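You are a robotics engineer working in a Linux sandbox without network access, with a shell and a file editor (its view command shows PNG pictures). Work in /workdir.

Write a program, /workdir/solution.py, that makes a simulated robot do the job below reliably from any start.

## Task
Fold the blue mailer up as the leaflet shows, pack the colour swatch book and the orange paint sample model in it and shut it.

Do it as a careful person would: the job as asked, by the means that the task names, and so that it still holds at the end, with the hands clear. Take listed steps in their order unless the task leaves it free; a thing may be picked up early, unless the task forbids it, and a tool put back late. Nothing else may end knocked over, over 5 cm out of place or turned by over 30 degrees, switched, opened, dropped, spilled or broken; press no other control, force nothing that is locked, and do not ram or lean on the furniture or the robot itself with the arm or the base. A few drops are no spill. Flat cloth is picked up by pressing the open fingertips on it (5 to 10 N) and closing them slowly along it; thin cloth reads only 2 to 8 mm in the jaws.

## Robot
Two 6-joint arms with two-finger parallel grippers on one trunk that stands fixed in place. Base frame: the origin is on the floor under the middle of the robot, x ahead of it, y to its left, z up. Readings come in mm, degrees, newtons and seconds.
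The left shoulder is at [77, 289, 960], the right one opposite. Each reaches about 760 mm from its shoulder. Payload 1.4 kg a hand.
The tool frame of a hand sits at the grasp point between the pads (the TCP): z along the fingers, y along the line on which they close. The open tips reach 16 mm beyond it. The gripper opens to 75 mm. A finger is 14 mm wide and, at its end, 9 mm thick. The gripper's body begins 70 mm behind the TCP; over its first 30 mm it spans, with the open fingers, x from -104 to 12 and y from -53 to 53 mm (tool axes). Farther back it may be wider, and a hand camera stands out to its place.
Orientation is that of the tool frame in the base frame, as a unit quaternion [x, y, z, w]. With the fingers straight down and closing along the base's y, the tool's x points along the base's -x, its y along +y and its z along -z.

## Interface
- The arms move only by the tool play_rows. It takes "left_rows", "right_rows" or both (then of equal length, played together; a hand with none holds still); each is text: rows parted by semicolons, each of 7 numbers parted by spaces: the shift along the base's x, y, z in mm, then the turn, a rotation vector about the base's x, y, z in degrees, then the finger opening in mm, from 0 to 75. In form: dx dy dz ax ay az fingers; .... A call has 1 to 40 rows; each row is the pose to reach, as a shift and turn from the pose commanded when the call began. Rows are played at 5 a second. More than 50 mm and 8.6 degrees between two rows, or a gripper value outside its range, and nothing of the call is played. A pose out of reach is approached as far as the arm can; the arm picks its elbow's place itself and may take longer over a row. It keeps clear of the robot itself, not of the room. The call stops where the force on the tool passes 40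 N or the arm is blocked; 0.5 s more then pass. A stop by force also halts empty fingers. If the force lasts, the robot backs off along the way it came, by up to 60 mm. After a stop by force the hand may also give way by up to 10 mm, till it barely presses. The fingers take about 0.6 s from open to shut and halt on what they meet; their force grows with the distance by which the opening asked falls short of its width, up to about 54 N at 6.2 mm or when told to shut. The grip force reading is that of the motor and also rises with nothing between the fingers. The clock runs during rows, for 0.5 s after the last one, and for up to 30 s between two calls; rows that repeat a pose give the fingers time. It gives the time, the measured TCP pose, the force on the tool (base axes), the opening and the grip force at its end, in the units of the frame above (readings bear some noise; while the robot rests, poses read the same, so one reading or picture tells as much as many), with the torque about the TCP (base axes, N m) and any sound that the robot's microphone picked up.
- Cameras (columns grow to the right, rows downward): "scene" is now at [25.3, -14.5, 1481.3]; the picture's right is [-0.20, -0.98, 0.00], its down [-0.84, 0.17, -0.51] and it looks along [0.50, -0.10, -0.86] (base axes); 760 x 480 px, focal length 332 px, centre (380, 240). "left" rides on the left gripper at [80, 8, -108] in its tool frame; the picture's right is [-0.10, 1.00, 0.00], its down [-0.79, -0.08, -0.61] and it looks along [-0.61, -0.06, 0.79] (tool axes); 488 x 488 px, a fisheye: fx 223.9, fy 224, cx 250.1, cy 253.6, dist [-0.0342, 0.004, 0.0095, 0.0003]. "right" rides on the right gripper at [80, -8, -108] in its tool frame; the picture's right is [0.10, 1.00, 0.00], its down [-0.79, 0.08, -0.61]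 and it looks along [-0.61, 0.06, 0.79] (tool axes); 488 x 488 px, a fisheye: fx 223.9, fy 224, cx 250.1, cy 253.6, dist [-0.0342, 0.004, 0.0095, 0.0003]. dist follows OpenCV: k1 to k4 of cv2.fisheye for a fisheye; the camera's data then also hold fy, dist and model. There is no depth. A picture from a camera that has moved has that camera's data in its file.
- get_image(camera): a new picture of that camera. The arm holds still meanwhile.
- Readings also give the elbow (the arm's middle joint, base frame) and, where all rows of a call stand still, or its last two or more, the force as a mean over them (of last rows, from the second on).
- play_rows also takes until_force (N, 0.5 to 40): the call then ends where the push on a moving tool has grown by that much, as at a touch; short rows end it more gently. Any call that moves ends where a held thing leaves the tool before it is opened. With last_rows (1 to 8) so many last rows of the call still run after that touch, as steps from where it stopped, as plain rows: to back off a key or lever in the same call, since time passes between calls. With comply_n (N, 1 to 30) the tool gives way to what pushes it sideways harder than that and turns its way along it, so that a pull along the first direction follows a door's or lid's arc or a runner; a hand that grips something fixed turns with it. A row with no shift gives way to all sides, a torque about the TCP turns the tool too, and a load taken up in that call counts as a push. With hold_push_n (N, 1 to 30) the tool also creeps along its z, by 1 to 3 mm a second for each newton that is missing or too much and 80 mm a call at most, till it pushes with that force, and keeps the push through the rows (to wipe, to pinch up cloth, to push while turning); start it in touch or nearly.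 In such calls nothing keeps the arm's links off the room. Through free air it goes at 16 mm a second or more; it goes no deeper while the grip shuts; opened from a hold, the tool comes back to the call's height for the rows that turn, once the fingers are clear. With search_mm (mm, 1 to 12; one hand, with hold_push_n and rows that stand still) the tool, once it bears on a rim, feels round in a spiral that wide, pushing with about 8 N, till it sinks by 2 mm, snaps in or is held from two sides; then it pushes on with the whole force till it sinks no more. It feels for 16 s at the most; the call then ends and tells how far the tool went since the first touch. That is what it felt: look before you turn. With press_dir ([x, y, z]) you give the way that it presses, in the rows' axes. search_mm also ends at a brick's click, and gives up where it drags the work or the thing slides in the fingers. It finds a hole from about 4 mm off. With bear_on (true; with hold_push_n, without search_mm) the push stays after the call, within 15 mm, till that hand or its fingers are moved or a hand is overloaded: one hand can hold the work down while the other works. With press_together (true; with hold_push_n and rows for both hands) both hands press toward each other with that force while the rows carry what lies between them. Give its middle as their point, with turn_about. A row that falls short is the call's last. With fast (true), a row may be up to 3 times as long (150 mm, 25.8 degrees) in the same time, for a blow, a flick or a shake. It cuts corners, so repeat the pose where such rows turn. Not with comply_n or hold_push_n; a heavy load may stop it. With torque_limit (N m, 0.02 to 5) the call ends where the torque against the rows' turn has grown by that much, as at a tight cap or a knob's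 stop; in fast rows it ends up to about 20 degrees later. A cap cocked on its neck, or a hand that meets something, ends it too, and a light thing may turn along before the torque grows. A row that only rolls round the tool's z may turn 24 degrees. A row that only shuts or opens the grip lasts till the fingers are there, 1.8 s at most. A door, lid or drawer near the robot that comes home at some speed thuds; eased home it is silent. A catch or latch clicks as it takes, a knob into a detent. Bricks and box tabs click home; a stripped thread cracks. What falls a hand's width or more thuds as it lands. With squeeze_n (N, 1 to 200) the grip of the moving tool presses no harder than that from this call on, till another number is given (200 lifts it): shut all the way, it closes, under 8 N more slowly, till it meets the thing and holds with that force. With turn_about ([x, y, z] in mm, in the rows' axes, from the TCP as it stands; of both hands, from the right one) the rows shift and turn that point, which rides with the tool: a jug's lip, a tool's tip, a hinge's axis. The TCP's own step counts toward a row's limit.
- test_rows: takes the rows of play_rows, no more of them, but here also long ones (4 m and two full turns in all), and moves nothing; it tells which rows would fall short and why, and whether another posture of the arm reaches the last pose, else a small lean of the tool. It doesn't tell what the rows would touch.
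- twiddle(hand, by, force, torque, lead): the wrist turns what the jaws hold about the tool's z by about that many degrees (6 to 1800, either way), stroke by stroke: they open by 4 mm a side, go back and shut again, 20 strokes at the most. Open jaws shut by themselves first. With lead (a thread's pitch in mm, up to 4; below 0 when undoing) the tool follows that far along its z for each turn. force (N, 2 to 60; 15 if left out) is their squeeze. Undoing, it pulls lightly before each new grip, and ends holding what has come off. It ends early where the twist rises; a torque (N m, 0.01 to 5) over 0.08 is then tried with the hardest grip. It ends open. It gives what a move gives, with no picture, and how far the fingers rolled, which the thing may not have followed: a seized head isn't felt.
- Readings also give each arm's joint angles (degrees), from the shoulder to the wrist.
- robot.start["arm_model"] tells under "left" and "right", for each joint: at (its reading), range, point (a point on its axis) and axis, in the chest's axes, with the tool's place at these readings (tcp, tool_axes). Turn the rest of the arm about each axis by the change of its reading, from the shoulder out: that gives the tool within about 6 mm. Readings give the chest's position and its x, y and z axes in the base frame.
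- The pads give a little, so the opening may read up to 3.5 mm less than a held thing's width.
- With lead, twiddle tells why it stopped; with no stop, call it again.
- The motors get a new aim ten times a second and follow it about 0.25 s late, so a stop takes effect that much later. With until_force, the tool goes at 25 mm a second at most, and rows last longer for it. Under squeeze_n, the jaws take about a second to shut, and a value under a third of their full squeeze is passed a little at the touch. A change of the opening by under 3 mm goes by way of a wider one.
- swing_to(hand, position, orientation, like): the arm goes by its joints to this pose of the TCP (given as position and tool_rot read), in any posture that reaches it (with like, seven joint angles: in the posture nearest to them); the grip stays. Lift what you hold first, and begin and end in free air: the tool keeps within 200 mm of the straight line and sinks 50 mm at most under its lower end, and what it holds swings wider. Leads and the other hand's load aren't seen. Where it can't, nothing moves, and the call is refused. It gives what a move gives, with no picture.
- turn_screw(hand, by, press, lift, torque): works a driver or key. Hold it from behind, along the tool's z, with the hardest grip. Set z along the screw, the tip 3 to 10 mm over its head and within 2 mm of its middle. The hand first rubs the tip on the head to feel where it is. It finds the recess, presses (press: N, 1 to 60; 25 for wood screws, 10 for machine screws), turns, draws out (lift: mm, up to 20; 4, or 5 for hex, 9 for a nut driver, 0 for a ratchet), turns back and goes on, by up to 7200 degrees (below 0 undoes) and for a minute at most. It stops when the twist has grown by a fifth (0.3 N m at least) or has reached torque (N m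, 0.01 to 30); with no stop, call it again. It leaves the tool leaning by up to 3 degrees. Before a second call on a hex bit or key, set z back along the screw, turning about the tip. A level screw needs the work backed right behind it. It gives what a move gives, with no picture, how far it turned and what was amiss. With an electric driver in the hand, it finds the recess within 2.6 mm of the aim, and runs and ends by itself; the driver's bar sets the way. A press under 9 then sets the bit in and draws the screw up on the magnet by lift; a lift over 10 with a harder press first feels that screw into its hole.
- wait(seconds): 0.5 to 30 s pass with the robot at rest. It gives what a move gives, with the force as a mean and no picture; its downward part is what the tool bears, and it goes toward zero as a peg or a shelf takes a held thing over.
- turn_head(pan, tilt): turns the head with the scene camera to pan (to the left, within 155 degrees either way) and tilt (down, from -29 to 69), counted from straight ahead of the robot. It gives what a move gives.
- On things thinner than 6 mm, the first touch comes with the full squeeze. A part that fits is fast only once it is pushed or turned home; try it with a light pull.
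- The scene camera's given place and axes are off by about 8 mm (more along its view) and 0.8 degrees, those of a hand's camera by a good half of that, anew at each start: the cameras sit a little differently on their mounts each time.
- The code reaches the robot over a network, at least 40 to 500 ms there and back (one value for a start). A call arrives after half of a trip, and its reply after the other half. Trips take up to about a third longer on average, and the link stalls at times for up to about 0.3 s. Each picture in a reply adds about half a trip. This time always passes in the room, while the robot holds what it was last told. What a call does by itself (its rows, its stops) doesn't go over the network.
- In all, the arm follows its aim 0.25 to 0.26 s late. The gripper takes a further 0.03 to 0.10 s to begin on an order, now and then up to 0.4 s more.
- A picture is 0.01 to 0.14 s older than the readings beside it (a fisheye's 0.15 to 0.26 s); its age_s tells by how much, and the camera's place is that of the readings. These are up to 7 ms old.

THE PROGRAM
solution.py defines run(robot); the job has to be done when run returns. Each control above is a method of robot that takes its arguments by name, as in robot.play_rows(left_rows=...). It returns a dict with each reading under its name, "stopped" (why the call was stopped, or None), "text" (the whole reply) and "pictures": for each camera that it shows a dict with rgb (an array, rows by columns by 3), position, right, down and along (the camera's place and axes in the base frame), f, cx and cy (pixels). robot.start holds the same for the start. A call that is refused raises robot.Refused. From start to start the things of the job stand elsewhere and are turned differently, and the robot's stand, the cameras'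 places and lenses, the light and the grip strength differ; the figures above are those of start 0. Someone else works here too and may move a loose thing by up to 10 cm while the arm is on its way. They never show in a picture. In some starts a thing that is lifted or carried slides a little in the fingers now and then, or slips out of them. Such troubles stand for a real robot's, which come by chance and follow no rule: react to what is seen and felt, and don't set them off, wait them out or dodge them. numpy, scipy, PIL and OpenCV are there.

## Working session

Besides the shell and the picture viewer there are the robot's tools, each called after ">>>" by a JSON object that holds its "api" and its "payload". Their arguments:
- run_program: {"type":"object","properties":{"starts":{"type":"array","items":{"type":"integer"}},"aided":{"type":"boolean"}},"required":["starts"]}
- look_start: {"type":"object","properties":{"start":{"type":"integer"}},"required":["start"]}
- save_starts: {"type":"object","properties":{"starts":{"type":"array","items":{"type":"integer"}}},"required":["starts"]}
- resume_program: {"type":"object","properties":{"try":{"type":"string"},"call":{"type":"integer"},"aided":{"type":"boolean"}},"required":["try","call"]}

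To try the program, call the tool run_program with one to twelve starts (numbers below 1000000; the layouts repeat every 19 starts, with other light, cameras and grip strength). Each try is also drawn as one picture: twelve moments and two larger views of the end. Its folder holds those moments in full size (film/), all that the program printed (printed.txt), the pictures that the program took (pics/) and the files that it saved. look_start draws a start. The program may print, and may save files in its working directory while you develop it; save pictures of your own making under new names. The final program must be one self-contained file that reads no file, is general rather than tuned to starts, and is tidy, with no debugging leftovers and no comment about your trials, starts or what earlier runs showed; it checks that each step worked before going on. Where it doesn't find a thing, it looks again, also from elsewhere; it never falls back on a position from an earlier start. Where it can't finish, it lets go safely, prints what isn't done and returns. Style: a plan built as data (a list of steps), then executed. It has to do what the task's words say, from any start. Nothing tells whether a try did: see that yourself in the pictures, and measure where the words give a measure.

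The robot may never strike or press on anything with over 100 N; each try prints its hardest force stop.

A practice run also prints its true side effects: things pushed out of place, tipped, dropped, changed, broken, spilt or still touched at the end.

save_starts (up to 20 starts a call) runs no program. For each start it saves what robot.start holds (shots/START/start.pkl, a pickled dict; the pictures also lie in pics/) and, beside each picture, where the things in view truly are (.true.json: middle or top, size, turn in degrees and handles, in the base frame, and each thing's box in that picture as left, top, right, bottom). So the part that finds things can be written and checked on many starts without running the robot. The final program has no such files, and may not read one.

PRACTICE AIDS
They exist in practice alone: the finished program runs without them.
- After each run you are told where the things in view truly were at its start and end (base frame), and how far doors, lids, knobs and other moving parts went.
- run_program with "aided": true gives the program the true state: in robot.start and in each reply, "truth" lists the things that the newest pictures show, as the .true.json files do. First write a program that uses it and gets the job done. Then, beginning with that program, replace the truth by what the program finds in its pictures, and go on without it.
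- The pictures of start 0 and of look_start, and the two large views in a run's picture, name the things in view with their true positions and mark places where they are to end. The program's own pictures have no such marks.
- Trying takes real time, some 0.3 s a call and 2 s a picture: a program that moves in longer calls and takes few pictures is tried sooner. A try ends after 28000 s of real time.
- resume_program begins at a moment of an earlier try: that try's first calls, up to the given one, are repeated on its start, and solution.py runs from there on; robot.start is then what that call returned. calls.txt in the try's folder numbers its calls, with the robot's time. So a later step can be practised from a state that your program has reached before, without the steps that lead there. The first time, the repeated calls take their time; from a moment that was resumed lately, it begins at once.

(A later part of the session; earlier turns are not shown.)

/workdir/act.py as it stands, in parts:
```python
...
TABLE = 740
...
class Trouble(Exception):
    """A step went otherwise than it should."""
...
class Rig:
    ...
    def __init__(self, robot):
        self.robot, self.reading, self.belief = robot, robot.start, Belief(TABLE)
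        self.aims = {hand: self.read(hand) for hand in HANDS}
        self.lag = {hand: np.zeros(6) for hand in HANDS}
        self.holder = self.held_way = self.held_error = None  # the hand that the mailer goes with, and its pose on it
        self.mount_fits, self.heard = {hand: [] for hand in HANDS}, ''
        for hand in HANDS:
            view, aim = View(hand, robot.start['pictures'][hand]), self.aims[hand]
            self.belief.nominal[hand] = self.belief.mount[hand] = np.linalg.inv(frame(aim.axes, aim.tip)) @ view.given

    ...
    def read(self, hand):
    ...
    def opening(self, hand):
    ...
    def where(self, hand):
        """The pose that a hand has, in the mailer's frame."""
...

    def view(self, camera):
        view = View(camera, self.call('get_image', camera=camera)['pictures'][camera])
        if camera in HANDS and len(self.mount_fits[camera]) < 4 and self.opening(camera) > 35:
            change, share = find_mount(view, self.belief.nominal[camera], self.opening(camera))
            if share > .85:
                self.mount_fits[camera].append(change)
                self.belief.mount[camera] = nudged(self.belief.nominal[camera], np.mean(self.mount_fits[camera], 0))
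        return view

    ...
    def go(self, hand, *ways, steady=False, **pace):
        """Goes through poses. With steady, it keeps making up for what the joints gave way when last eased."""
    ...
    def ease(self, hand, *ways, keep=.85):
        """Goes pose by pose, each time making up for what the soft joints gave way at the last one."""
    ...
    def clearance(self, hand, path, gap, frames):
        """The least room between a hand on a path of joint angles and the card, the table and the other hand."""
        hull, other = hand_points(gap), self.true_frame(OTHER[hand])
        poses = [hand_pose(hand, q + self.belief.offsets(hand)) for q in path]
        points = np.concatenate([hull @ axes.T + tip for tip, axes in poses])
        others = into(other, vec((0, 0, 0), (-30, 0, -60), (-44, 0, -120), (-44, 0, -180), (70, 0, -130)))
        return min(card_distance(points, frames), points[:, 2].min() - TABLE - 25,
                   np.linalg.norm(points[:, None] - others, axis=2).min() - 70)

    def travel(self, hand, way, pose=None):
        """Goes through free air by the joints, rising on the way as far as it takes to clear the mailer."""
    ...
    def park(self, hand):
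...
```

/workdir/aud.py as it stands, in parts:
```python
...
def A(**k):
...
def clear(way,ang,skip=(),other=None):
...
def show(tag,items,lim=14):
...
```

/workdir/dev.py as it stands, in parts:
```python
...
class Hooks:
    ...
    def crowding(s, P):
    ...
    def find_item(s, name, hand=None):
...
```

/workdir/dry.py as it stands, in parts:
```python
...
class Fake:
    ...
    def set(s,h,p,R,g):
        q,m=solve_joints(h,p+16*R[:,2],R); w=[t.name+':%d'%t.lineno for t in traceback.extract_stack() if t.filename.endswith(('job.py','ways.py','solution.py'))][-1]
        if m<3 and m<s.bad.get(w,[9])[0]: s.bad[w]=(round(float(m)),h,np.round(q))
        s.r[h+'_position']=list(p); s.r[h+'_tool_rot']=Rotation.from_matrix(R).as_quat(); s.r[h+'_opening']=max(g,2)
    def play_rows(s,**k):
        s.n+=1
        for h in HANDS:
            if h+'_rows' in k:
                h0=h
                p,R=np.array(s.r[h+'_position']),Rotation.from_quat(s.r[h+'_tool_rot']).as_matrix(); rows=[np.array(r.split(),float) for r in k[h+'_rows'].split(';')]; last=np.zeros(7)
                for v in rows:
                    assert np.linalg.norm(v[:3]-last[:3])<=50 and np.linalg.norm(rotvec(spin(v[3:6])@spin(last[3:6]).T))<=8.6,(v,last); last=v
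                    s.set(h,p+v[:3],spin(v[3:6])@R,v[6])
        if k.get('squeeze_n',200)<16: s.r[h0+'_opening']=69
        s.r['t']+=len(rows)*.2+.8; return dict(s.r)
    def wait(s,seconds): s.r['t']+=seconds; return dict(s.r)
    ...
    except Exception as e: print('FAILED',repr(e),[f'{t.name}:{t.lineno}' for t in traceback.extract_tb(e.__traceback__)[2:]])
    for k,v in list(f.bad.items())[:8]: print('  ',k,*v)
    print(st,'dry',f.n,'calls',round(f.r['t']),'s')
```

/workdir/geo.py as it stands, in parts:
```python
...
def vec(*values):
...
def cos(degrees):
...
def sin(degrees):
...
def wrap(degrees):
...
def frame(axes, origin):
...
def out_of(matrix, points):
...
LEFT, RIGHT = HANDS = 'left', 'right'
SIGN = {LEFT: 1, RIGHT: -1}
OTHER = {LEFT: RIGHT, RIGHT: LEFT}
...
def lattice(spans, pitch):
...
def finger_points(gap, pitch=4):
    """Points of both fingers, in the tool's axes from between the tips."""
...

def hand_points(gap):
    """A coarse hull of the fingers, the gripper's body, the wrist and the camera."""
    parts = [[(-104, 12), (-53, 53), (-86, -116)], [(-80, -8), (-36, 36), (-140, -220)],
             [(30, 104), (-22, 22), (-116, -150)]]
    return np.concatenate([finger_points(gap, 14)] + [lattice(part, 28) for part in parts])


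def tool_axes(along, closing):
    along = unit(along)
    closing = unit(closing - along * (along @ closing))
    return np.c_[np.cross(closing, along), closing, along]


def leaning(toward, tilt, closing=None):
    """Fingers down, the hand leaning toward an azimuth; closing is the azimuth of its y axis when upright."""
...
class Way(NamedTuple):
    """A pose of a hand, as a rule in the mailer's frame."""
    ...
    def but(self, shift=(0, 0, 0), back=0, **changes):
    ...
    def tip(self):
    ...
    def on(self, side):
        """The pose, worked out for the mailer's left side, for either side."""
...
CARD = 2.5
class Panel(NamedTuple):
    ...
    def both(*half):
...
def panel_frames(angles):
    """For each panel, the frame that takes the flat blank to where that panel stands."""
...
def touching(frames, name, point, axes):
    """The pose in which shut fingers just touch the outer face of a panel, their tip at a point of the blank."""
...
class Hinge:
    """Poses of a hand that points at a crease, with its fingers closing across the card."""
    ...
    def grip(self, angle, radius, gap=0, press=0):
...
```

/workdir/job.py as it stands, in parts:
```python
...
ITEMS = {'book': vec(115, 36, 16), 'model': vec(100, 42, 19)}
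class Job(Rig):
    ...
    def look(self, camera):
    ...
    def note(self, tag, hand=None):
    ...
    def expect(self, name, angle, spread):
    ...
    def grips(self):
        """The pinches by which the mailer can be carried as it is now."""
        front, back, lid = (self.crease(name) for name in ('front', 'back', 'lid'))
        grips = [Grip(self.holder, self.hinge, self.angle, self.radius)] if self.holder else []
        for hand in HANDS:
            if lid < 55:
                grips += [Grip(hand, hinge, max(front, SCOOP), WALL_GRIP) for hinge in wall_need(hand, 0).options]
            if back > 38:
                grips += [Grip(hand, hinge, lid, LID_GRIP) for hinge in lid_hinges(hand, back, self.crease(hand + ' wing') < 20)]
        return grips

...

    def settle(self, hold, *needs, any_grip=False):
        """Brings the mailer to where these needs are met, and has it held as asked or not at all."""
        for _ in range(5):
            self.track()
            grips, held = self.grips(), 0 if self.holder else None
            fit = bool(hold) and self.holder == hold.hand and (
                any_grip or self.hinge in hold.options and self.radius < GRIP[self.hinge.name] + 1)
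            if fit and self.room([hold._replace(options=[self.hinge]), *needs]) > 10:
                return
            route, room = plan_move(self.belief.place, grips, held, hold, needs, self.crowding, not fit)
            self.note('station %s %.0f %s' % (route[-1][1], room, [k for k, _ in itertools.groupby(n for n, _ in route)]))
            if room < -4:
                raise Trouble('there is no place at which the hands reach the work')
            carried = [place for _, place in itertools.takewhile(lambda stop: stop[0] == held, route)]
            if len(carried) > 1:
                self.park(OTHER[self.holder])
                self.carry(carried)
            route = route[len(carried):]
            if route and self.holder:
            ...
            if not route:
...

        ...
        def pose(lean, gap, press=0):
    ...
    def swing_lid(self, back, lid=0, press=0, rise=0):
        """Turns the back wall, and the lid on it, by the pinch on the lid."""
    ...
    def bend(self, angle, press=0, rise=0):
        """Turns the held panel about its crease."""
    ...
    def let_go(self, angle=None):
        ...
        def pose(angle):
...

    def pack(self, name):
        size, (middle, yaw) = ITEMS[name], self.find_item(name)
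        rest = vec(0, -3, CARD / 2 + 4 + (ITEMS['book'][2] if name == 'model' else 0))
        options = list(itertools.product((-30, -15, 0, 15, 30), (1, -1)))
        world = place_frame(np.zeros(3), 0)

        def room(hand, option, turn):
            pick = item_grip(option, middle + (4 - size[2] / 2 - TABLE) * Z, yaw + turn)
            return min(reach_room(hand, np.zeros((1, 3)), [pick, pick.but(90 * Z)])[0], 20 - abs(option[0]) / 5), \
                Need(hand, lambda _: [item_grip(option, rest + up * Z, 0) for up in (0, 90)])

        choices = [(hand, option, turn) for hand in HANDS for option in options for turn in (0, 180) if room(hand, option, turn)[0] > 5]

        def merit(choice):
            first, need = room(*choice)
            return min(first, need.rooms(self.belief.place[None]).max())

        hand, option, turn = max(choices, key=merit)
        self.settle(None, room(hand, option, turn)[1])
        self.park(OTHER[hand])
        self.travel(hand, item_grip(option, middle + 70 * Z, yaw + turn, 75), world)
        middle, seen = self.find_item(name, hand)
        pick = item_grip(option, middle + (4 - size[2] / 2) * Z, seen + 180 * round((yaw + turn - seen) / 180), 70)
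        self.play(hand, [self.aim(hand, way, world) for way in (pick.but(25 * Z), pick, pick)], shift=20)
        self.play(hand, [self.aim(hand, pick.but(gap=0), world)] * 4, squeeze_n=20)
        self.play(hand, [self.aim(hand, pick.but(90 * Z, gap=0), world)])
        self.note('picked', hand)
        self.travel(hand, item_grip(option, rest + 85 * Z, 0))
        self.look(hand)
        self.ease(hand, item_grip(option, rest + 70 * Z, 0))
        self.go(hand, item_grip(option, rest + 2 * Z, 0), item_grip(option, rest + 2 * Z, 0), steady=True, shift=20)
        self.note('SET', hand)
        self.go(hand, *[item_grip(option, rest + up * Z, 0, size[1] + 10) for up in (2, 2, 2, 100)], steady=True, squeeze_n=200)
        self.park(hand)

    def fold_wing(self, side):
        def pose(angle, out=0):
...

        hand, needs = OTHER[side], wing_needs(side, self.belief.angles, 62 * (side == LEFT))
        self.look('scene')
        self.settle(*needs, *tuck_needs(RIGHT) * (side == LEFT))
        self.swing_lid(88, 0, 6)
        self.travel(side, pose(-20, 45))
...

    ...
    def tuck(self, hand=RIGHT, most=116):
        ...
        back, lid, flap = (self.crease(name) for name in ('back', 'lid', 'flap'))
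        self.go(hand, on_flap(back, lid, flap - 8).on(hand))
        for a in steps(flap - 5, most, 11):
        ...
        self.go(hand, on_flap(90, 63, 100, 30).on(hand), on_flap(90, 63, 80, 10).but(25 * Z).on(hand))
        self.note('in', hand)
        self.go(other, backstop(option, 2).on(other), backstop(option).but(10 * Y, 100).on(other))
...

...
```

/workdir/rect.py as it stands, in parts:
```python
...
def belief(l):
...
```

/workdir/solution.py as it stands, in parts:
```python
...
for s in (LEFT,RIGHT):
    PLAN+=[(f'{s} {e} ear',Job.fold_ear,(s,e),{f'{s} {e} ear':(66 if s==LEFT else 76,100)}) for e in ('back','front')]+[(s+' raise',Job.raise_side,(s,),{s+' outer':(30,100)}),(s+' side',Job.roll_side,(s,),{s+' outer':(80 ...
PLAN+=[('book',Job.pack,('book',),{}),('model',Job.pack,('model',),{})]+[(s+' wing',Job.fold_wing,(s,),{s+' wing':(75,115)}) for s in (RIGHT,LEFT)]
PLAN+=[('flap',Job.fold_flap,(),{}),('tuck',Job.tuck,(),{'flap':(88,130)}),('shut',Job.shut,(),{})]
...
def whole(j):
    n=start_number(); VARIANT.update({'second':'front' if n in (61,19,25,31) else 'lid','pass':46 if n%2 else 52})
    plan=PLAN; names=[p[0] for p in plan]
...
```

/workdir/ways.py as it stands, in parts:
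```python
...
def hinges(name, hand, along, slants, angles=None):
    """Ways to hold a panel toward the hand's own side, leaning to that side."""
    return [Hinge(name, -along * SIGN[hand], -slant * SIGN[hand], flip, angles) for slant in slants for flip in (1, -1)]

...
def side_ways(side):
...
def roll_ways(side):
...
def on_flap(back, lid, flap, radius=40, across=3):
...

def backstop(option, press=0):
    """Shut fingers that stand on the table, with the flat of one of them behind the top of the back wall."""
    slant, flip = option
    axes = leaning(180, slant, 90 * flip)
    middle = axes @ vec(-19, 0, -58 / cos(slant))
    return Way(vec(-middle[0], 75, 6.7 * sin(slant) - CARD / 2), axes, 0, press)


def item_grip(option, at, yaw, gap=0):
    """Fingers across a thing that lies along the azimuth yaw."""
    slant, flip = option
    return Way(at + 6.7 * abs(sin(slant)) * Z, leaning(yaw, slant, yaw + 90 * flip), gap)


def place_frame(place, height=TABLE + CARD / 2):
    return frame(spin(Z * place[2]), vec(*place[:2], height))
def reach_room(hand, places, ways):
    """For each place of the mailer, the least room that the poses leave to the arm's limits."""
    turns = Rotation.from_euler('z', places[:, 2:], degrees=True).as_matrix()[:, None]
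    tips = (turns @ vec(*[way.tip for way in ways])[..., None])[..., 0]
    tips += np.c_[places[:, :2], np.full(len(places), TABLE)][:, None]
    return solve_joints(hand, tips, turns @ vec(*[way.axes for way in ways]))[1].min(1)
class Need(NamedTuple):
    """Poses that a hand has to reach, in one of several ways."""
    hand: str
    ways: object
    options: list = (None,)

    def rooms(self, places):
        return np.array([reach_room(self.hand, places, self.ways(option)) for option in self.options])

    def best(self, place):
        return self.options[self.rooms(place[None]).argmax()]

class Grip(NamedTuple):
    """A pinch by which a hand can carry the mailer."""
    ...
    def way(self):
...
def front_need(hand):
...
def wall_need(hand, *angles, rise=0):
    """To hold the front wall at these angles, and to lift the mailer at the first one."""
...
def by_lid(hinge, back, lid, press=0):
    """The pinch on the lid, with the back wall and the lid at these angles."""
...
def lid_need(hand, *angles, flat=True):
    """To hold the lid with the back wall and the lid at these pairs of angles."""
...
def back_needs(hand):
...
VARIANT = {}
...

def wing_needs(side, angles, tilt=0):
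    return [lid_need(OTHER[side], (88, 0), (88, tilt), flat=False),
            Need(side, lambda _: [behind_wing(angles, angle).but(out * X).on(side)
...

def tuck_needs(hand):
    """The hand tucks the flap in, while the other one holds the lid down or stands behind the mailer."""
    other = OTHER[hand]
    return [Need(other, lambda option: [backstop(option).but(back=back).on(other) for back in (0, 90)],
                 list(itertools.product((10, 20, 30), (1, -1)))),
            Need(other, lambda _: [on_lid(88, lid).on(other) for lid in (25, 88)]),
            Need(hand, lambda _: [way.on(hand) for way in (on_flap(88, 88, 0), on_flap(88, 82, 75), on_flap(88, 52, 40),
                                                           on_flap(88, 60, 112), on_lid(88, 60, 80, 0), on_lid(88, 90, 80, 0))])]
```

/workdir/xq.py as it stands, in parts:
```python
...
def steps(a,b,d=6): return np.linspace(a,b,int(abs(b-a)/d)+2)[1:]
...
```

```bash
cd /workdir; python3 - <<'E'
s=open('ways.py').read()
a=s.index('def backstop'); b=s.index('def place_frame')
s=s[:a]+'''def backstop(option, press=0):
    """Open fingers that stand on the table, with the back of one of them behind the top of the back wall."""
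    slant, flip = option
    axes = leaning(180, slant, 90 * flip)
    middle = axes @ vec(-19, 0, -58 / cos(slant))
    return Way(vec(-middle[0], 112, 6.7 * sin(slant) - CARD / 2), axes, 75, press)


def item_grip(option, at, yaw, gap=0):
    """Fingers across a thing that lies along the azimuth yaw, leaning toward the camera's side."""
    slant, turn = option
    return Way(at + 6.7 * abs(sin(slant)) * Z, leaning(yaw + turn, slant, yaw + turn - 90), gap)


'''+s[b:]
s=s.replace('''    ways: object
    options: list = (None,)

    def rooms(self, places):
        return np.array([reach_room(self.hand, places, self.ways(option)) for option in self.options])
''','''    ways: object
    options: list = (None,)
    limit: object = None  # the room that anything else leaves, for an option and the places

    def rooms(self, places):
        rooms = np.array([reach_room(self.hand, places, self.ways(option)) for option in self.options])
        return np.minimum(rooms, [self.limit(option, places) for option in self.options]) if self.limit else rooms
''')
s=s.replace('''    """For each place of the mailer, the least room that the poses leave to the arm's limits."""
''','''    """For each place of the mailer, the least room that the poses leave to the arm's limits."""
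    if min((HAND_BODY @ way.axes[2]).min() + way.tip[2] for way in ways) < 4:
        return np.full(len(places), -99.)
''')
s=s.replace('''def tuck_needs(hand):''','''def pack_need(hand, middle, yaw, rest):
    """To pick a thing up, clear of the mailer, and to set it down in it. Options are the grips for both."""
    def picks(option):
        return [item_grip(option[0], middle + (up - TABLE) * Z, yaw) for up in (-4, 70)]

    def limit(option, places):
        pick = picks(option)[0]
        hull = (HAND_BODY @ pick.axes.T + pick.tip)[:, :2] - places[:, None, :2]
        c, s = cos(places[:, 2:]), sin(places[:, 2:])
        beside = np.maximum(abs(c * hull[..., 0] + s * hull[..., 1]) - 130, abs(c * hull[..., 1] - s * hull[..., 0] - 5) - 60)
        return np.minimum((beside.min(1) - 15) / 2, reach_room(hand, np.zeros((1, 3)), picks(option))) - abs(option[0][0]) / 8

    options = [((slant, a), (slant, b)) for slant in (-8, 0, 15, 30) for a in (0, 180) for b in (0, 180)]
    options = [option for option in options if reach_room(hand, np.zeros((1, 3)), picks(option))[0] > 0] or options
    return Need(hand, lambda option: [item_grip(option[1], rest + shift, 0) for shift in (0, vec(0, -35, 85))], options, limit)


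def tuck_needs(hand):''')
s=s.replace("list(itertools.product((10, 20, 30), (1, -1))))","[(0, -1), (10, -1), (20, -1), (0, 1), (10, 1), (20, 1), (30, 1)])")
s=s.replace("def wing_needs(side, angles, tilt=0):\n    return [lid_need(OTHER[side], (88, 0), (88, tilt), flat=False),","def wing_needs(side, angles):\n    return [lid_need(OTHER[side], (88, 0), flat=False),")
open('ways.py','w').write(s)

s=open('geo.py').read()
a=s.index('def hand_points'); b=s.index('def tool_axes')
s=s[:a]+'''HAND_BODY = np.concatenate([lattice(part, 28) for part in (  # the gripper's body, the wrist and the camera
    [(-104, 12), (-53, 53), (-86, -116)], [(-80, -8), (-36, 36), (-140, -220)], [(30, 104), (-22, 22), (-116, -150)])])


def hand_points(gap, load=0):
    """A coarse hull of the hand, with a thing of the length load in its fingers."""
    return np.concatenate([finger_points(gap, 14), HAND_BODY, lattice([(-load / 2, load / 2), (-gap / 2, gap / 2), (0, 0)], 20)])


'''+s[b:]
open('geo.py','w').write(s)

s=open('act.py').read()
s=s.replace("hull, other = hand_points(gap), self","hull, other = hand_points(max(gap, self.opening(hand)), 120 * (hand == self.loaded)), self")
s=s.replace("self.mount_fits, self.heard = {hand: [] for hand in HANDS}, ''","self.mount_fits, self.heard, self.loaded = {hand: [] for hand in HANDS}, '', None")
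s=s.replace('''    def view(self, camera):''','''    def local(self, way):
        """A pose in the base frame, in the mailer's frame."""
        return way._replace(at=out_of(self.belief.pose, way.at), axes=self.belief.pose[:3, :3].T @ way.axes)

    def view(self, camera):''')
open('act.py','w').write(s)

s=open('job.py').read()
a=s.index('    def pack(self'); b=s.index('    def fold_wing')
s=s[:a]+'''    def pack(self, name):
        def pick(up, gap):
            return self.local(item_grip(taking, middle + (up + 5 - size[2] / 2) * Z, yaw, gap))

        def put(shift, gap=0):
            return item_grip(setting, rest + shift, 0, gap)

        size, (middle, yaw) = ITEMS[name], self.find_item(name)
        rest = vec(0, -4, CARD / 2 + 5 + (ITEMS['book'][2] if name == 'model' else 0))
        need = max((pack_need(hand, middle, yaw, rest) for hand in HANDS), key=self.prospect)
        self.settle(None, need)
        hand, (taking, setting) = need.hand, need.best(self.belief.place)
        self.park(OTHER[hand])
        self.travel(hand, pick(70, size[1] + 28))
        middle, seen = self.find_item(name, hand)
        yaw += wrap(2 * (seen - yaw)) / 2
        self.go(hand, pick(32, size[1] + 28))
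        self.ease(hand, pick(24, size[1] + 28), pick(0, size[1] + 28))
        self.go(hand, *[pick(0, 0)] * 6, steady=True, squeeze_n=30)
        self.go(hand, pick(40, 0), pick(90, 0), shift=20)
        self.note('picked', hand)
        if abs(self.opening(hand) - size[1]) > 8:
            raise Trouble(f'the {name} is not in the {hand} hand')
        self.loaded = hand
        self.travel(hand, put(vec(0, -35, 85)))
        self.look(hand)
        self.go(hand, put(vec(0, -8, 78)))
        self.ease(hand, put(vec(0, -3, 70)), put(30 * Z), put(2 * Z))
        self.note('SET', hand)
        self.go(hand, *[put(up * Z, size[1] + 9) for up in (2, 2, 2, 70)], put(vec(0, -35, 95), size[1] + 9), steady=True, squeeze_n=200)
        self.loaded = None
        self.park(hand)

'''+s[b:]
s=s.replace('''    def settle(self''','''    def prospect(self, need):
        """How well a need can be met here or at a place nearby."""
        moves = lattice([(-90, 90), (-180, 180), (-60, 60)], 30)
        places = self.belief.place + moves
        return (np.minimum(need.rooms(places).max(0), 14) - abs(moves) @ vec(.02, .02, .05) - .4 * self.crowding(places)).max()

    def settle(self''')
s=s.replace('''        hand, needs = OTHER[side], wing_needs(side, self.belief.angles, 62 * (side == LEFT))
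        self.look('scene')
        self.settle(*needs, *tuck_needs(RIGHT) * (side == LEFT))
''','''        self.settle(*wing_needs(side, self.belief.angles))
''')
s=s.replace('''        other = OTHER[hand]
        self.park(other)
        self.bend(62, 5)''','''        other = OTHER[hand]
        self.settle(lid_need(hand, (88, 0), (88, 62), flat=False), *tuck_needs(hand))
        self.park(other)
        self.swing_lid(88, 62, 5)''')
open('job.py','w').write(s)
E
cat > a3.py <<'E'
from aud import *
BOX=dict(F=89,B=88,lfe=89,lbe=89,lo=90,lt=85,li=95,rfe=89,rbe=89,ro=90,rt=85,ri=95)
def S(**k): return A(**{**BOX,**k})
for sl in (-8,0,15,30):
    show(f'item {sl}',[(g,clear(item_grip((sl,0),vec(0,-4,6.3),0,g),S(lid=2),('tip-base','finger-base'))) for g in (36,46)],10)
for opt in tuck_needs(RIGHT)[0].options:
    o=backstop(opt); show(f'back {opt}',[(l,clear(o,S(lid=l,fl=100,lw=90,rw=90),('tip-table',))) for l in (35,63)])
E
python3 a3.py; (V=1 python3 dry.py 19 24 28 > v/a.txt & V=1 python3 dry.py 29 31 61 > v/b.txt; wait); cat v/a.txt v/b.txt | cut -c1-150
```

```text
item -8 body-lid=5@36 body-lw=5@36 root-F=6@46 finger-F=6@46
item 0 body-lid=5@36 body-lw=5@36 finger-F=7@46 root-F=8@46
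item 15 body-lid=5@36 body-lw=5@36 finger-F=6@46 root-F=7@46
item 30 body-lid=5@36 body-fl=5@36 root-F=6@46 finger-F=6@46 body-rw=10@36
back (0, -1) root-B=1@35 finger-B=2@35 root-lid=2@35 finger-lid=6@35
back (10, -1) root-B=1@35 root-lid=1@35 finger-B=2@35 finger-lid=5@35 body-B=9@35 body-lbe=9@35 body-lo=9@35 body-lid=9@35 body-lw=9@35 body-lt=11@35 body-li=12@35
back (20, -1) root-B=1@35 root-lid=2@35 finger-B=2@35 finger-lid=5@35 body-lid=5@35 body-B=5@35 body-lbe=6@35 body-lw=7@35 body-lo=7@35 body-lt=10@35 body-li=11@35
back (0, 1) root-B=1@35 finger-B=2@35 root-lid=2@35 finger-lid=6@35
back (10, 1) root-B=1@35 root-lid=1@35 finger-B=2@35 finger-lid=2@35
back (20, 1) root-B=1@35 root-lid=1@35 finger-lid=2@35 finger-B=2@35 body-lid=14@35
back (30, 1) root-B=1@35 root-lid=1@35 finger-lid=2@35 finger-B=2@35 body-lid=10@35 body-B=11@35
  station [473.  72. -33.] -99 [np.int64(0)]
FAILED Trouble('there is no place at which the hands reach the work') ['main:93', 'whole:19', 'fold_front:235', 'settle:80']
19 dry 33 calls 76 s
  station [ 413.  197. -106.] -99 [np.int32(0)]
FAILED Trouble('there is no place at which the hands reach the work') ['main:93', 'whole:19', 'fold_front:235', 'settle:80']
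24 dry 33 calls 75 s
  station [462. 269. -53.] -99 [np.int32(0)]
FAILED Trouble('there is no place at which the hands reach the work') ['main:93', 'whole:19', 'fold_front:235', 'settle:80']
   survey:4 3 left [ 9. 12. 82. 85. 90.  9.]
28 dry 33 calls 74 s
  station [ 424.  159. -115.] -99 [np.int32(0)]
FAILED Trouble('there is no place at which the hands reach the work') ['main:93', 'whole:19', 'fold_front:235', 'settle:80']
29 dry 33 calls 76 s
  station [475. 245. -73.] -99 [np.int32(0)]
FAILED Trouble('there is no place at which the hands reach the work') ['main:93', 'whole:19', 'fold_front:235', 'settle:80']
31 dry 33 calls 77 s
  station [452. 178. -66.] -99 [np.int64(0)]
FAILED Trouble('there is no place at which the hands reach the work') ['main:93', 'whole:19', 'fold_front:235', 'settle:80']
61 dry 33 calls 75 s
```

```bash
cd /workdir; python3 - <<'E'
from aud import *
lo=lambda ways:[round((HAND_BODY@w.axes[2]).min()+w.tip[2]) for w in ways]
n=front_need(LEFT)
for o in n.options: print(o.slant,o.flip,lo(n.ways(o)),lo([o.grip(a,45) for a in (140,150)]))
n=wall_need(LEFT,45,70,140,150)
for o in n.options: print(o.slant,o.flip,lo(n.ways(o)))
n=lid_need(RIGHT,(50,0),(80,0),(140,-5),(152,-5))
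for o in n.options: print(o.slant,o.flip,lo(n.ways(o)))
n=back_needs(LEFT)[2]
for o in n.options: print(o,lo(n.ways(o)))
print(lo(side_ways(LEFT)),lo(roll_ways(LEFT)))
E
```

```text
30 1 [24, 79, 7, -2, 24, 10, 62] [3, -12]
30 -1 [51, 106, 43, 32, 58, 44, 88] [32, 11]
15 1 [56, 111, 32, 23, 49, 35, 96] [24, 5]
15 -1 [80, 135, 51, 40, 66, 52, 120] [40, 17]
0 1 [84, 139, 54, 44, 70, 57, 126] [44, 20]
0 -1 [84, 139, 54, 44, 70, 57, 126] [44, 20]
-15 1 [80, 135, 51, 40, 66, 52, 120] [40, 17]
-15 -1 [56, 111, 32, 23, 49, 35, 96] [24, 5]
-30 1 [51, 106, 43, 32, 58, 44, 88] [32, 11]
-30 -1 [24, 79, 7, -2, 24, 10, 62] [3, -12]
-20 1 [34, 77, 25, 5, 34]
-20 -1 [12, 48, 5, -11, 12]
-32 1 [27, 57, 18, 0, 27]
-32 -1 [-7, 22, -13, -24, -7]
32 1 [130, 184, 110, 68]
42 1 [112, 158, 97, 62]
64 1 [67, 100, 55, 34]
75 1 [45, 72, 35, 19]
160 [24, 118, 177, 174, 54]
175 [24, 115, 177, 174, 54]
190 [24, 110, 177, 175, 54]
[9, 42, 39, 35, 47, 26, 57, 28, 121, 138] [57, 121, 138, 134, 114, 70, 141]
```

```bash
cd /workdir; python3 - <<'E'
s=open('ways.py').read()
s=s.replace('''    if min((HAND_BODY @ way.axes[2]).min() + way.tip[2] for way in ways) < 4:
        return np.full(len(places), -99.)
''','')
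s=s.replace('''    """Ways to hold a panel toward the hand's own side, leaning to that side."""
    return [Hinge(name, -along * SIGN[hand], -slant * SIGN[hand], flip, angles) for slant in slants for flip in (1, -1)]''','''    """Ways to hold a panel toward the hand's own side, leaning to that side, with the gripper's body off the table."""
    return [Hinge(name, -along * SIGN[hand], -slant * SIGN[hand], flip, angles)
            for slant in slants for flip in (1, -1) if slant * SIGN[hand] * flip > -25]''')
open('ways.py','w').write(s)
E
(V=1 python3 dry.py 19 24 28 > v/a.txt & V=1 python3 dry.py 29 31 61 > v/b.txt; wait); cat v/a.txt v/b.txt | sed 's/np.int[0-9]*//g' | cut -c1-150
```

```text
  station [427.9  72.  247. ] 18 [(0), None, (2)]
  station [ 427.8   72.  -112.9] 30 [None, (12)]
  station [ 532.8  102.  -112.9] 15 [(0)]
  station [502.8 101.9 -82.9] 18 [(0), None, (9)]
  station [502.8 101.9 -82.8] 18 [(0)]
  station [442.8 101.9 267.3] 15 [(0), None, (13)]
  station [442.8 101.9 -92.6] 25 [(0), None, (1)]
  station [442.5 101.9 -92.6] 22 [(0), None]
FAILED Trouble('the book is not in the right hand') ['main:93', 'whole:19', 'pack:382']
19 dry 247 calls 552 s
  station [413. 227. 164.] 16 [(0)]
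  station [412.9 227.  213.9] 18 [(0), None, (2)]
  station [ 412.8  227.1 -146.1] 19 [None, (10)]
  station [ 472.8   92.  -136.2] 16 [(0)]
  station [472.8  92.  -86.2] 25 [(0), None, (9)]
  station [472.9  92.  -86.2] 24 [(0)]
  station [442.8  91.9 -86.3] 17 [(0), None, (14)]
  station [442.8  91.9 -86.3] 28 [(0), None, (1)]
  station [443.2  76.9 -86.2] 17 [(0), None, (6)]
  station [443.5  77.  -86. ] 25 [(0), None]
FAILED Trouble('the book is not in the right hand') ['main:93', 'whole:19', 'pack:382']
24 dry 253 calls 556 s
  station [462. 254.  -3.] 28 [(0)]
  station [432. 284. 237.] 17 [(0), None, (2)]
  station [431.9 284.  236.9] 17 [(0)]
  station [ 431.8  284.1 -123.1] 31 [None, (12)]
  station [536.8 254.1 226.9] 15 [(0)]
  station [ 371.8   59.  -103.1] 16 [(0), None, (9)]
  station [ 371.8   59.  -103.1] 17 [(0), None, (11)]
  station [431.8 284.  -93.2] 16 [(0), None, (2)]
  station [431.8 284.1 -93.2] 16 [(0)]
  station [401.9 209.1 -73.2] 15 [(0), None, (5)]
  station [356.8 179.  -73.3] 16 [(0), None]
FAILED Trouble('the book is not in the right hand') ['main:93', 'whole:19', 'pack:382']
   survey:4 3 left [ 9. 12. 82. 85. 90.  9.]
   pinch:162 1 right [ 65.   6. 137.  13. 104. -18.]
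28 dry 258 calls 594 s
  station [439. 204. 195.] 16 [(0)]
  station [ 424.   203.9 -144.9] 24 [(0), None, (2)]
  station [ 424.1  203.8 -144.8] 21 [None, (10)]
  station [ 484.1   98.8 -134.8] 19 [(0)]
  station [484.2 128.8 -84.8] 17 [(0), None, (10)]
  station [484.2 128.8 -84.8] 17 [(0)]
  station [439.5 128.8 -84.9] 15 [(0), None, (14)]
  station [439.7 128.8 -84.9] 24 [(0), None, (1)]
  station [424.7 128.8 -74.7] 16 [(0), None, (5)]
  station [409.7 128.9 -74.5] 15 [(0), None]
FAILED Trouble('the book is not in the right hand') ['main:93', 'whole:19', 'pack:382']
   pinch:162 1 left [-10.  54.  54.  87.  73.  21.]
29 dry 255 calls 564 s
  station [490. 245. -33.] 18 [(0)]
  station [475. 245. 227.] 20 [(0), None, (2)]
  station [475.1 245.  227.1] 20 [(0)]
  station [ 475.3  244.9 -132.9] 39 [None, (12)]
  station [ 535.3  244.8 -123. ] 16 [(0)]
  station [460.4 184.8 -73. ] 15 [(0), None, (10)]
  station [430.6 184.7 -83.1] 15 [(0)]
  station [415.8 184.7 -83.2] 13 [(0), None, (14)]
  station [416.  184.7 -83.2] 23 [(0), None, (1)]
  station [416.5 139.8 -83.1] 16 [(0), None]
FAILED Trouble('the book is not in the right hand') ['main:93', 'whole:19', 'pack:382']
31 dry 251 calls 555 s
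  station [452. 178. -16.] 22 [(0)]
  station [436.9 178.  244. ] 16 [(0), None, (2)]
  station [ 436.9  177.9 -115.9] 35 [None, (12)]
  station [ 541.9  177.9 -115.9] 19 [(0)]
  station [466.9 177.8 -75.9] 17 [(0), None, (10)]
  station [466.9 177.8 -75.9] 17 [(0)]
  station [421.8 177.7 274.1] 15 [(0), None, (14)]
  station [421.7 177.7 -85.9] 25 [(0), None, (1)]
  station [376.  177.6 -86.1] 17 [(0), None]
FAILED Trouble('the book is not in the right hand') ['main:93', 'whole:19', 'pack:382']
61 dry 249 calls 550 s
```

```bash
cd /workdir; sed -i "s/        if k.get('squeeze_n',200)<16: s.r\[h0+'_opening'\]=69/        if k.get('squeeze_n',200)<16: s.r[h0+'_opening']=69\n        s.bad.setdefault('_',None); s.bad['_']={30:h0,200:None}.get(k.get('squeeze_n'),s.bad['_'])\n        if s.bad['_']: s.r[s.bad['_']+'_opening']=39/; s/for k,v in list(f.bad.items())\[:8\]/for k,v in [x for x in f.bad.items() if x[0]!='_'][:8]/" dry.py
(V=1 python3 dry.py 19 24 28 25 > v/a.txt & V=1 python3 dry.py 29 31 61 37 > v/b.txt; wait); cat v/a.txt v/b.txt | sed 's/np.int[0-9]*//g' | cut -c1-150 | awk '/station/{n++; if(n>8)print; next} {print} /dry/{n=0}'
```

```text
  station [442.4 101.9 -92.6] 16 [None]
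  station [442.4 101.9 -92.6] 20 [None, (4)]
  station [397.3 101.9 -82.6] 15 [(0), None, (12)]
  station [427.2  41.9 -82.6] 12 [(0)]
   tuck:452 -2 right [ 23.  -2. 170. -31.  80.  79.]
19 dry 364 calls 849 s
  station [443.2  76.9 -86.2] 17 [(0), None, (6)]
  station [443.5  77.  -86. ] 25 [(0), None]
  station [443.6  77.  -86. ] 25 [None]
  station [428.6  77.  -86. ] 16 [None, (3)]
  station [428.6  77.  -85.9] 16 [(0)]
  station [398.7  77.  -85.9] 23 [(0), None, (12)]
  station [428.8  77.  -85.9] 12 [(0)]
24 dry 371 calls 850 s
  station [431.8 284.1 -93.2] 16 [(0)]
  station [401.9 209.1 -73.2] 15 [(0), None, (5)]
  station [356.8 179.  -73.3] 16 [(0), None]
  station [341.8 224.1 -73.4] 16 [None, (13), None]
  station [341.8 224.  -73.4] 16 [(0), None]
  station [356.7 224.  276.7] 15 [None, (3)]
  station [356.7 224.  276.7] 15 [(0)]
  station [356.6 149.  -83.4] 15 [(0), None, (12)]
  station [416.6 -60.9 -73.4] 10 [(0)]
   survey:4 3 left [ 9. 12. 82. 85. 90.  9.]
   pinch:162 1 right [ 65.   6. 137.  13. 104. -18.]
   tuck:452 -1 right [-13.  -0. 162.  -8.  52.  39.]
28 dry 382 calls 917 s
  station [435.9 114.  -87.2] 19 [(0), None]
  station [435.9 114.  -87.2] 19 [None]
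  station [435.9 114.  -87.2] 15 [None, (4)]
  station [390.8 114.  -87.3] 16 [(0), None, (12)]
  station [435.7  69.  -87.2] 13 [(0)]
   tuck:452 -1 right [ 34.   1. 168. -33.  91.  91.]
25 dry 367 calls 850 s
  station [424.7 128.8 -74.7] 16 [(0), None, (5)]
  station [409.7 128.9 -74.5] 15 [(0), None]
  station [409.6 128.8 -74.5] 16 [None]
  station [409.6 128.8 275.5] 18 [None, (3)]
  station [409.6 128.8 275.6] 18 [(0)]
  station [364.6 128.7 -84.3] 17 [(0), None, (12)]
  station [424.7  68.7 -84.3] 11 [(0)]
   pinch:162 1 left [-10.  54.  54.  87.  73.  21.]
29 dry 373 calls 862 s
  station [416.  184.7 -83.2] 23 [(0), None, (1)]
  station [416.5 139.8 -83.1] 16 [(0), None]
  station [401.7 169.8 267. ] 12 [None, (13), None]
  station [401.8 169.8 266.9] 12 [(0), None]
  station [401.9 124.9 -93.2] 15 [None, (4)]
  station [402.1  49.9 -93.2] 16 [(0), None, (11)]
  station [432.5  49.7 -93.2] 9 [(0)]
   pinch:162 0 left [  -8.   31.   70.   88.   49. -105.]
   tuck:445 1 left [ 18.  71.  33.  71.  71. 106.]
   tuck:447 1 left [ 21.  78.  34.  62.  71. 109.]
   tuck:464 0 left [ 18.  69.  33.  74.  71. 105.]
   tuck:465 0 left [ 18.  69.  33.  74.  71. 105.]
31 dry 373 calls 871 s
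  station [376.  177.6 -86.1] 17 [(0), None]
  station [375.7 177.5 -86.1] 17 [None]
  station [375.7 177.5 -86.1] 17 [None, (4)]
  station [375.5 132.5 -86.2] 16 [(0), None, (12)]
  station [435.3  57.5 -86.3] 14 [(0)]
   tuck:452 -1 right [ 31.  -1. 169. -33.  88.  88.]
61 dry 366 calls 850 s
  station [400.4 117.  -82.7] 16 [(0), None, (5)]
  station [400.4 117.1 -82.6] 26 [(0), None]
  station [400.4 117.1 -82.6] 26 [None]
  station [400.4 117.1 -82.6] 18 [None, (3)]
  station [400.4  87.1 -82.5] 17 [(0), None, (12)]
  station [430.4  27.1 -82.4] 13 [(0)]
   lift_edge:128 3 left [ 17.  67.  59.  85.  63. -53.]
   tuck:452 -1 right [ 18.  -3. 170. -30.  76.  76.]
37 dry 370 calls 855 s
```

```bash
cd /workdir; cat > a4.py <<'E'
from aud import *
BOX=dict(F=89,B=88,lfe=89,lbe=89,lo=90,lt=85,li=95,rfe=89,rbe=89,ro=90,rt=85,ri=95,lw=90,rw=90)
def S(**k): return A(**{**BOX,**k})
P=lattice([(320,500),(-60,240),(-120,-20)],15)
N=tuck_needs(RIGHT); base=np.minimum(N[0].rooms(P).max(0),N[1].rooms(P).max(0)); hold=lid_need(RIGHT,(88,0),(88,62),flat=False).rooms(P).max(0)
print((base>12).sum(),(np.minimum(base,hold)>12).sum())
def fl(l,a,ax,r=40,ac=3): return touching(panel_frames({'back':89,'lid':l,'flap':a}),'flap',(-ac,212+r),ax)
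rows=[]
for toward in (200,215,230,245,260):
  for tilt in (25,35,45):
    for cl in (210,240,270):
        ax=leaning(toward,tilt,cl); ws=[(l,a,fl(l,a,ax)) for l,a in ((88,0),(82,76),(52,35),(48,116),(62,114))]
        c=[clear(w.on(RIGHT),S(lid=l,fl=a),('tip-fl','finger-fl','tip-F','finger-F')) for l,a,w in ws]; m={k:min(x[k] for x in c) for k in c[0]}; k=min(m,key=m.get)
        off=max(abs(out_of(panel_frames({'back':89,'lid':l,'flap':a})['flap'],w.at)[2]) for l,a,w in ws)
        r=np.minimum(np.minimum(base,hold),reach_room(RIGHT,P,[w.on(RIGHT) for *_,w in ws]+[ws[2][2].but(back=30).on(RIGHT)]))
        rows.append((round(r.max()),(r>10).sum(),toward,tilt,cl,k,round(m[k]),'off',round(off),P[r.argmax()]))
for r in sorted(rows,key=lambda r:-r[1]):
    if r[6]>5 and r[8]<9: print(*r)
E
python3 a4.py
```

```text
1278 47
15 20 215 35 270 root-fl 7 off 5 [350.   15.  -62.9]
15 18 215 45 270 root-fl 9 off 6 [350.   15.  -62.9]
14 15 230 25 270 finger-lid 8 off 4 [350.   15.  -62.9]
14 15 230 35 270 finger-lid 13 off 5 [350.   15.  -62.9]
11 15 230 45 270 root-fl 18 off 6 [365.  -30.  -62.9]
13 12 230 45 240 finger-lid 6 off 6 [425.  -15.  -77.1]
14 12 245 25 270 finger-lid 12 off 4 [350.    0.  -62.9]
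13 11 245 35 240 finger-lid 7 off 6 [425.  -15.  -77.1]
11 6 245 35 270 finger-lid 18 off 4 [365.  -30.  -62.9]
11 5 260 25 270 finger-lid 14 off 4 [365.  -30.  -62.9]
12 3 260 35 240 finger-lid 10 off 6 [425.  -15.  -77.1]
6 0 245 45 210 finger-lid 9 off 6 [440.   45.  -91.4]
9 0 245 45 240 finger-lid 13 off 6 [425.   45.  -91.4]
9 0 245 45 270 finger-lid 25 off 5 [410.  -60.  -77.1]
10 0 260 35 210 finger-lid 6 off 7 [440.   75.  -91.4]
8 0 260 35 270 finger-lid 20 off 3 [380.  -60.  -62.9]
5 0 260 45 210 finger-lid 12 off 6 [440.   45.  -91.4]
8 0 260 45 240 finger-lid 16 off 5 [440.   60.  -91.4]
7 0 260 45 270 finger-lid 27 off 4 [410.  -60.  -77.1]
```

```bash
cd /workdir; cat > a4.py <<'E'
from aud import *
BOX=dict(F=89,B=88,lfe=89,lbe=89,lo=90,lt=85,li=95,rfe=89,rbe=89,ro=90,rt=85,ri=95,lw=90,rw=90)
def S(**k): return A(**{**BOX,**k})
P=lattice([(320,500),(-75,240),(-120,-20)],10)
N=tuck_needs(RIGHT); base=np.minimum(N[0].rooms(P).max(0),N[1].rooms(P).max(0))
def fl(l,a,ax,r=40,ac=3): return touching(panel_frames({'back':89,'lid':l,'flap':a}),'flap',(-ac,212+r),ax)
def rng(r): Q=P[r>10]; return (round(r.max()),len(Q),P[r.argmax()],Q.min(0) if len(Q) else 0,Q.max(0) if len(Q) else 0)
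for ax in ((230,35,270),(245,35,240),(240,45,240),(245,25,270)):
    a=leaning(*ax); ws=[fl(l,f,a) for l,f in ((88,0),(82,76),(52,35),(48,116),(62,114))]
    r=np.minimum(base,reach_room(RIGHT,P,[w.on(RIGHT) for w in ws]+[ws[2].but(back=30).on(RIGHT)])); print(ax,*rng(r))
    for h in HANDS:
      for ang in (0,35,60):
        n=lid_need(h,(88,ang),flat=False); n=n._replace(ways=lambda hg:[by_lid(hg,88,ang),Grip(h,hg.at({'back':88}),ang,87).entry])
        print('    ',h,ang,*rng(np.minimum(r,n.rooms(P).max(0))))
for s in HANDS:
    W=wing_needs(s,S()); w=np.minimum(W[0].rooms(P).max(0),W[1].rooms(P).max(0)); print(s,'wing',*rng(w)); print('   +62',*rng(np.minimum(w,lid_need(OTHER[s],(88,60),flat=False).rooms(P).max(0))))
E
python3 a4.py
```

```text
(230, 35, 270) 39 1893 [450.  53. -40.] [340. -75. -70.] [500. 240. -20.]
     left 0 39 1893 [450.  53. -40.] [340. -75. -70.] [500. 240. -20.]
     left 35 39 1886 [450.  53. -40.] [340. -75. -70.] [500. 240. -20.]
     left 60 20 366 [500.  53. -50.] [420. -75. -70.] [500.  210.5 -30. ]
     right 0 5 0 [360. -75. -80.] 0 0
     right 35 22 680 [450.  171.1 -50. ] [340. -75. -70.] [500. 240. -40.]
     right 60 23 652 [470.  180.9 -50. ] [340.  -65.2 -70. ] [500. 240. -30.]
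(245, 35, 240) 40 2193 [450.   62.8 -40. ] [350. -75. -90.] [500. 240. -20.]
     left 0 40 2107 [450.   62.8 -40. ] [350. -75. -90.] [500. 240. -20.]
     left 35 40 2186 [450.   62.8 -40. ] [360. -75. -90.] [500. 240. -20.]
     left 60 20 444 [500.  53. -50.] [410. -75. -80.] [500. 240. -20.]
     right 0 12 9 [410.    3.8 -90. ] [410.   -6.1 -90. ] [430.  53. -90.]
     right 35 31 919 [460.  141.6 -60. ] [360. -75. -90.] [500. 240. -40.]
     right 60 32 948 [460.  171.1 -60. ] [360.  -65.2 -90. ] [500. 240. -30.]
(240, 45, 240) 41 2081 [460.   82.5 -40. ] [350. -75. -90.] [500. 240. -20.]
     left 0 41 2000 [460.   82.5 -40. ] [350. -75. -90.] [500. 240. -20.]
     left 35 41 2074 [460.   82.5 -40. ] [360. -75. -90.] [500. 240. -20.]
     left 60 20 450 [500.  53. -50.] [420. -75. -80.] [500. 240. -20.]
     right 0 12 4 [430.  53. -90.] [430.   43.1 -90. ] [430.   72.7 -90. ]
     right 35 31 774 [460.  141.6 -60. ] [370. -75. -90.] [500. 240. -40.]
     right 60 31 860 [460.  141.6 -60. ] [360.  -65.2 -90. ] [500. 240. -30.]
(245, 25, 270) 39 1881 [450.  53. -40.] [340. -75. -70.] [500. 240. -20.]
     left 0 39 1881 [450.  53. -40.] [340. -75. -70.] [500. 240. -20.]
     left 35 39 1874 [450.  53. -40.] [340. -75. -70.] [500. 240. -20.]
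     left 60 20 366 [500.  53. -50.] [420. -75. -70.] [500.  200.6 -20. ]
     right 0 4 0 [320.  -35.6 -70. ] 0 0
     right 35 22 646 [450.  171.1 -50. ] [340. -75. -70.] [500. 240. -40.]
     right 60 22 598 [460.  171.1 -50. ] [340.  -65.2 -70. ] [500. 240. -30.]
left wing 31 641 [390.   23.4 -90. ] [ 320.  -75. -110.] [450.  171.1 -70. ]
   +62 21 293 [430.  -25.8 -90. ] [340. -75. -90.] [450.  161.2 -70. ]
right wing 31 852 [390.  -25.8 -90. ] [ 320.  -75. -110.] [450. 240. -70.]
   +62 21 297 [430.   23.4 -90. ] [ 340.  -75. -110.] [450.  220.3 -90. ]
```

```bash
cd /workdir; python3 - <<'E'
s=open('job.py').read()
s=s.replace("            if lid < 55:\n","            if lid < 15:\n")
s=s.replace('''        self.settle(lid_need(hand, (88, 0), (88, 62), flat=False), *tuck_needs(hand))
        self.park(other)
        self.swing_lid(88, 62, 5)
        self.wait(4)
        self.note('lid 62', hand)
        self.let_go(40)
''','''        self.settle(lid_need(hand, (88, 0), (88, 62), flat=False))
        self.park(other)
        self.swing_lid(88, 62, 5)
        self.wait(4)
        self.note('lid 62', hand)
        self.swing_lid(88, 38)
        self.settle(None, *tuck_needs(hand))
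''')
s=s.replace("self.settle(*wing_needs(side, self.belief.angles))","self.settle(*wing_needs(side, self.belief.angles, 62 * (side == LEFT)))")
open('job.py','w').write(s)
s=open('ways.py').read()
s=s.replace("def wing_needs(side, angles):\n    return [lid_need(OTHER[side], (88, 0), flat=False),","def wing_needs(side, angles, tilt):\n    return [lid_need(OTHER[side], (88, 0), (88, tilt), flat=False),")
s=s.replace("on_flap(88, 52, 40),\n","on_flap(88, 52, 30).but(back=30),\n")
open('ways.py','w').write(s)
s=open('solution.py').read()
s=s.replace("(66 if s==LEFT else 76,100)","(72 if s==LEFT else 76,100)").replace("{s+' outer':(30,100)}","{s+' outer':(27,100)}")
s=s.replace("('book',Job.pack,('book',),{}),('model',Job.pack,('model',),{})","('book',Job.pack,('book',),{}),('model',Job.pack,('model',),{})")
s=s.replace("'front' if n in (61,19,25,31) else 'lid'","'front' if n in (61,19,25,31,22,26) else 'lid'")
open('solution.py','w').write(s)
E
(V=1 python3 dry.py 19 24 28 25 22 26 > v/a.txt & V=1 python3 dry.py 29 31 61 37 33 20 > v/b.txt; wait); cat v/a.txt v/b.txt | sed 's/np.int[0-9]*//g' | cut -c1-150 | awk '/station/{l=$0; next} /dry/{print l} {print}'
```

```text
   tuck:453 2 right [ 28.   4. 164. -32.  84.  84.]
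  station [442.3  71.9 -82.6] 16 [(0), None]
19 dry 366 calls 853 s
   tuck:453 1 right [ 36.   5. 163. -32.  92.  92.]
  station [443.8  92.  -85.9] 15 [(0), None]
24 dry 373 calls 853 s
   survey:4 3 left [ 9. 12. 82. 85. 90.  9.]
   pinch:162 1 right [ 65.   6. 137.  13. 104. -18.]
   tuck:453 1 right [ 47.  12. 153. -29.  97.  97.]
  station [431.6 164.1 -83.2] 13 [(0), None]
28 dry 386 calls 925 s
   tuck:453 -1 right [ 34.   1. 167. -33.  91.  91.]
  station [435.7  69.  -87.2] 15 [(0), None]
25 dry 369 calls 851 s
FAILED Trouble("a pose is out of the left arm's reach") ['main:93', 'whole:19', 'fold_front:233', 'take:175', 'scoop:141', 'travel:170', 'command:26',
  station [435.7  69.  -87.2] 15 [(0), None]
22 dry 26 calls 61 s
   scoop:141 2 left [-50.  33. 124.  34.  46.  -0.]
   scoop:152 3 left [-49.  36. 124.  30.  46.   1.]
   pinch:162 -2 left [  9. -14. 151.  15.  99.  17.]
   tuck:453 2 right [ 30.   4. 163. -32.  84.  84.]
  station [436.7  82.8 -81.1] 15 [(0), None]
26 dry 376 calls 872 s
   pinch:162 1 left [-10.  54.  54.  87.  73.  21.]
   tuck:453 1 right [ 33.   4. 164. -32.  88.  88.]
  station [439.8  83.6 -84.3] 16 [(0), None]
29 dry 375 calls 864 s
   pinch:162 0 left [  -8.   31.   70.   88.   49. -105.]
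  station [432.5  64.7 -73.3] 15 [(0), None]
31 dry 375 calls 876 s
  station [435.3 102.4 -76.4] 16 [(0), None]
61 dry 368 calls 854 s
   lift_edge:128 3 left [ 17.  67.  59.  85.  63. -53.]
  station [445.4  72.1 -82.3] 15 [(0), None]
37 dry 372 calls 857 s
   lift_edge:128 2 left [  6.  62.  75.  86.  88. -70.]
   scoop:141 0 left [ 38.  18. 152.  -1. 134. -30.]
   scoop:152 0 left [ 37.  23. 152.  -6. 134. -31.]
   scoop:153 1 left [ 37.  25. 152.  -9. 134. -32.]
   pinch:162 1 left [-11. -16. 153.  37.  58. -79.]
   pack:389 -3 right [ 51.  69.  28.  67.  65. -55.]
   pack:386 2 right [ 52.  64.  35.  64.  65. -55.]
   pack:387 0 right [ 52.  67.  32.  65.  65. -55.]
  station [440.6 111.2 -79.9] 17 [(0), None]
33 dry 379 calls 887 s
   scoop:141 2 left [-22.  77.  34.  83.  41. -46.]
   pinch:162 0 left [ 13. -11. 149.  16. 100.  17.]
  station [443.7  92.7 -80. ] 18 [(0), None]
20 dry 370 calls 848 s
```

```bash
cd /workdir; python3 - <<'E'
s=open('job.py').read()
a=s.index("        self.go(hand, on_flap(back, lid, flap - 8).on(hand))"); b=s.index("        self.note('in', hand)")
s=s[:a]+'''        self.go(hand, on_flap(back, lid, flap - 8, 44).on(hand))
        radius = 44
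        for angles in np.array_split(steps(flap - 5, most, 9), 4):
            course = [(np.interp(a, [flap, 88], [lid, VARIANT['pass']]), a) for a in angles]
            self.ease(hand, *[on_flap(90, *pair, radius).on(hand) for pair in course])
            self.expect('lid', course[-1][0], 6)
            self.expect('flap', course[-1][1], 8)
            self.look(hand)
            radius = np.clip(out_of(panel_frames(self.belief.angles)['flap'], self.where(hand).at)[1] - 212, 20, 44)
            self.note('tuck %.0f %.0f r%.0f' % (*course[-1], radius), hand)
        for a in (55, 59, 63):
            self.ease(hand, on_flap(90, a, 114, radius).on(hand))
            self.note('down %.0f' % a, hand)
        self.go(hand, on_flap(90, 63, 100, radius - 6).on(hand), on_flap(90, 63, 80, 10).but(25 * Z).on(hand))
'''+s[b:]
open('job.py','w').write(s)
E
python3 dry.py 27 61 | cut -c1-150
```

```text
   tuck:453 2 right [ 22.   4. 163. -30.  77.  76.]
27 dry 380 calls 878 s
61 dry 370 calls 864 s
```

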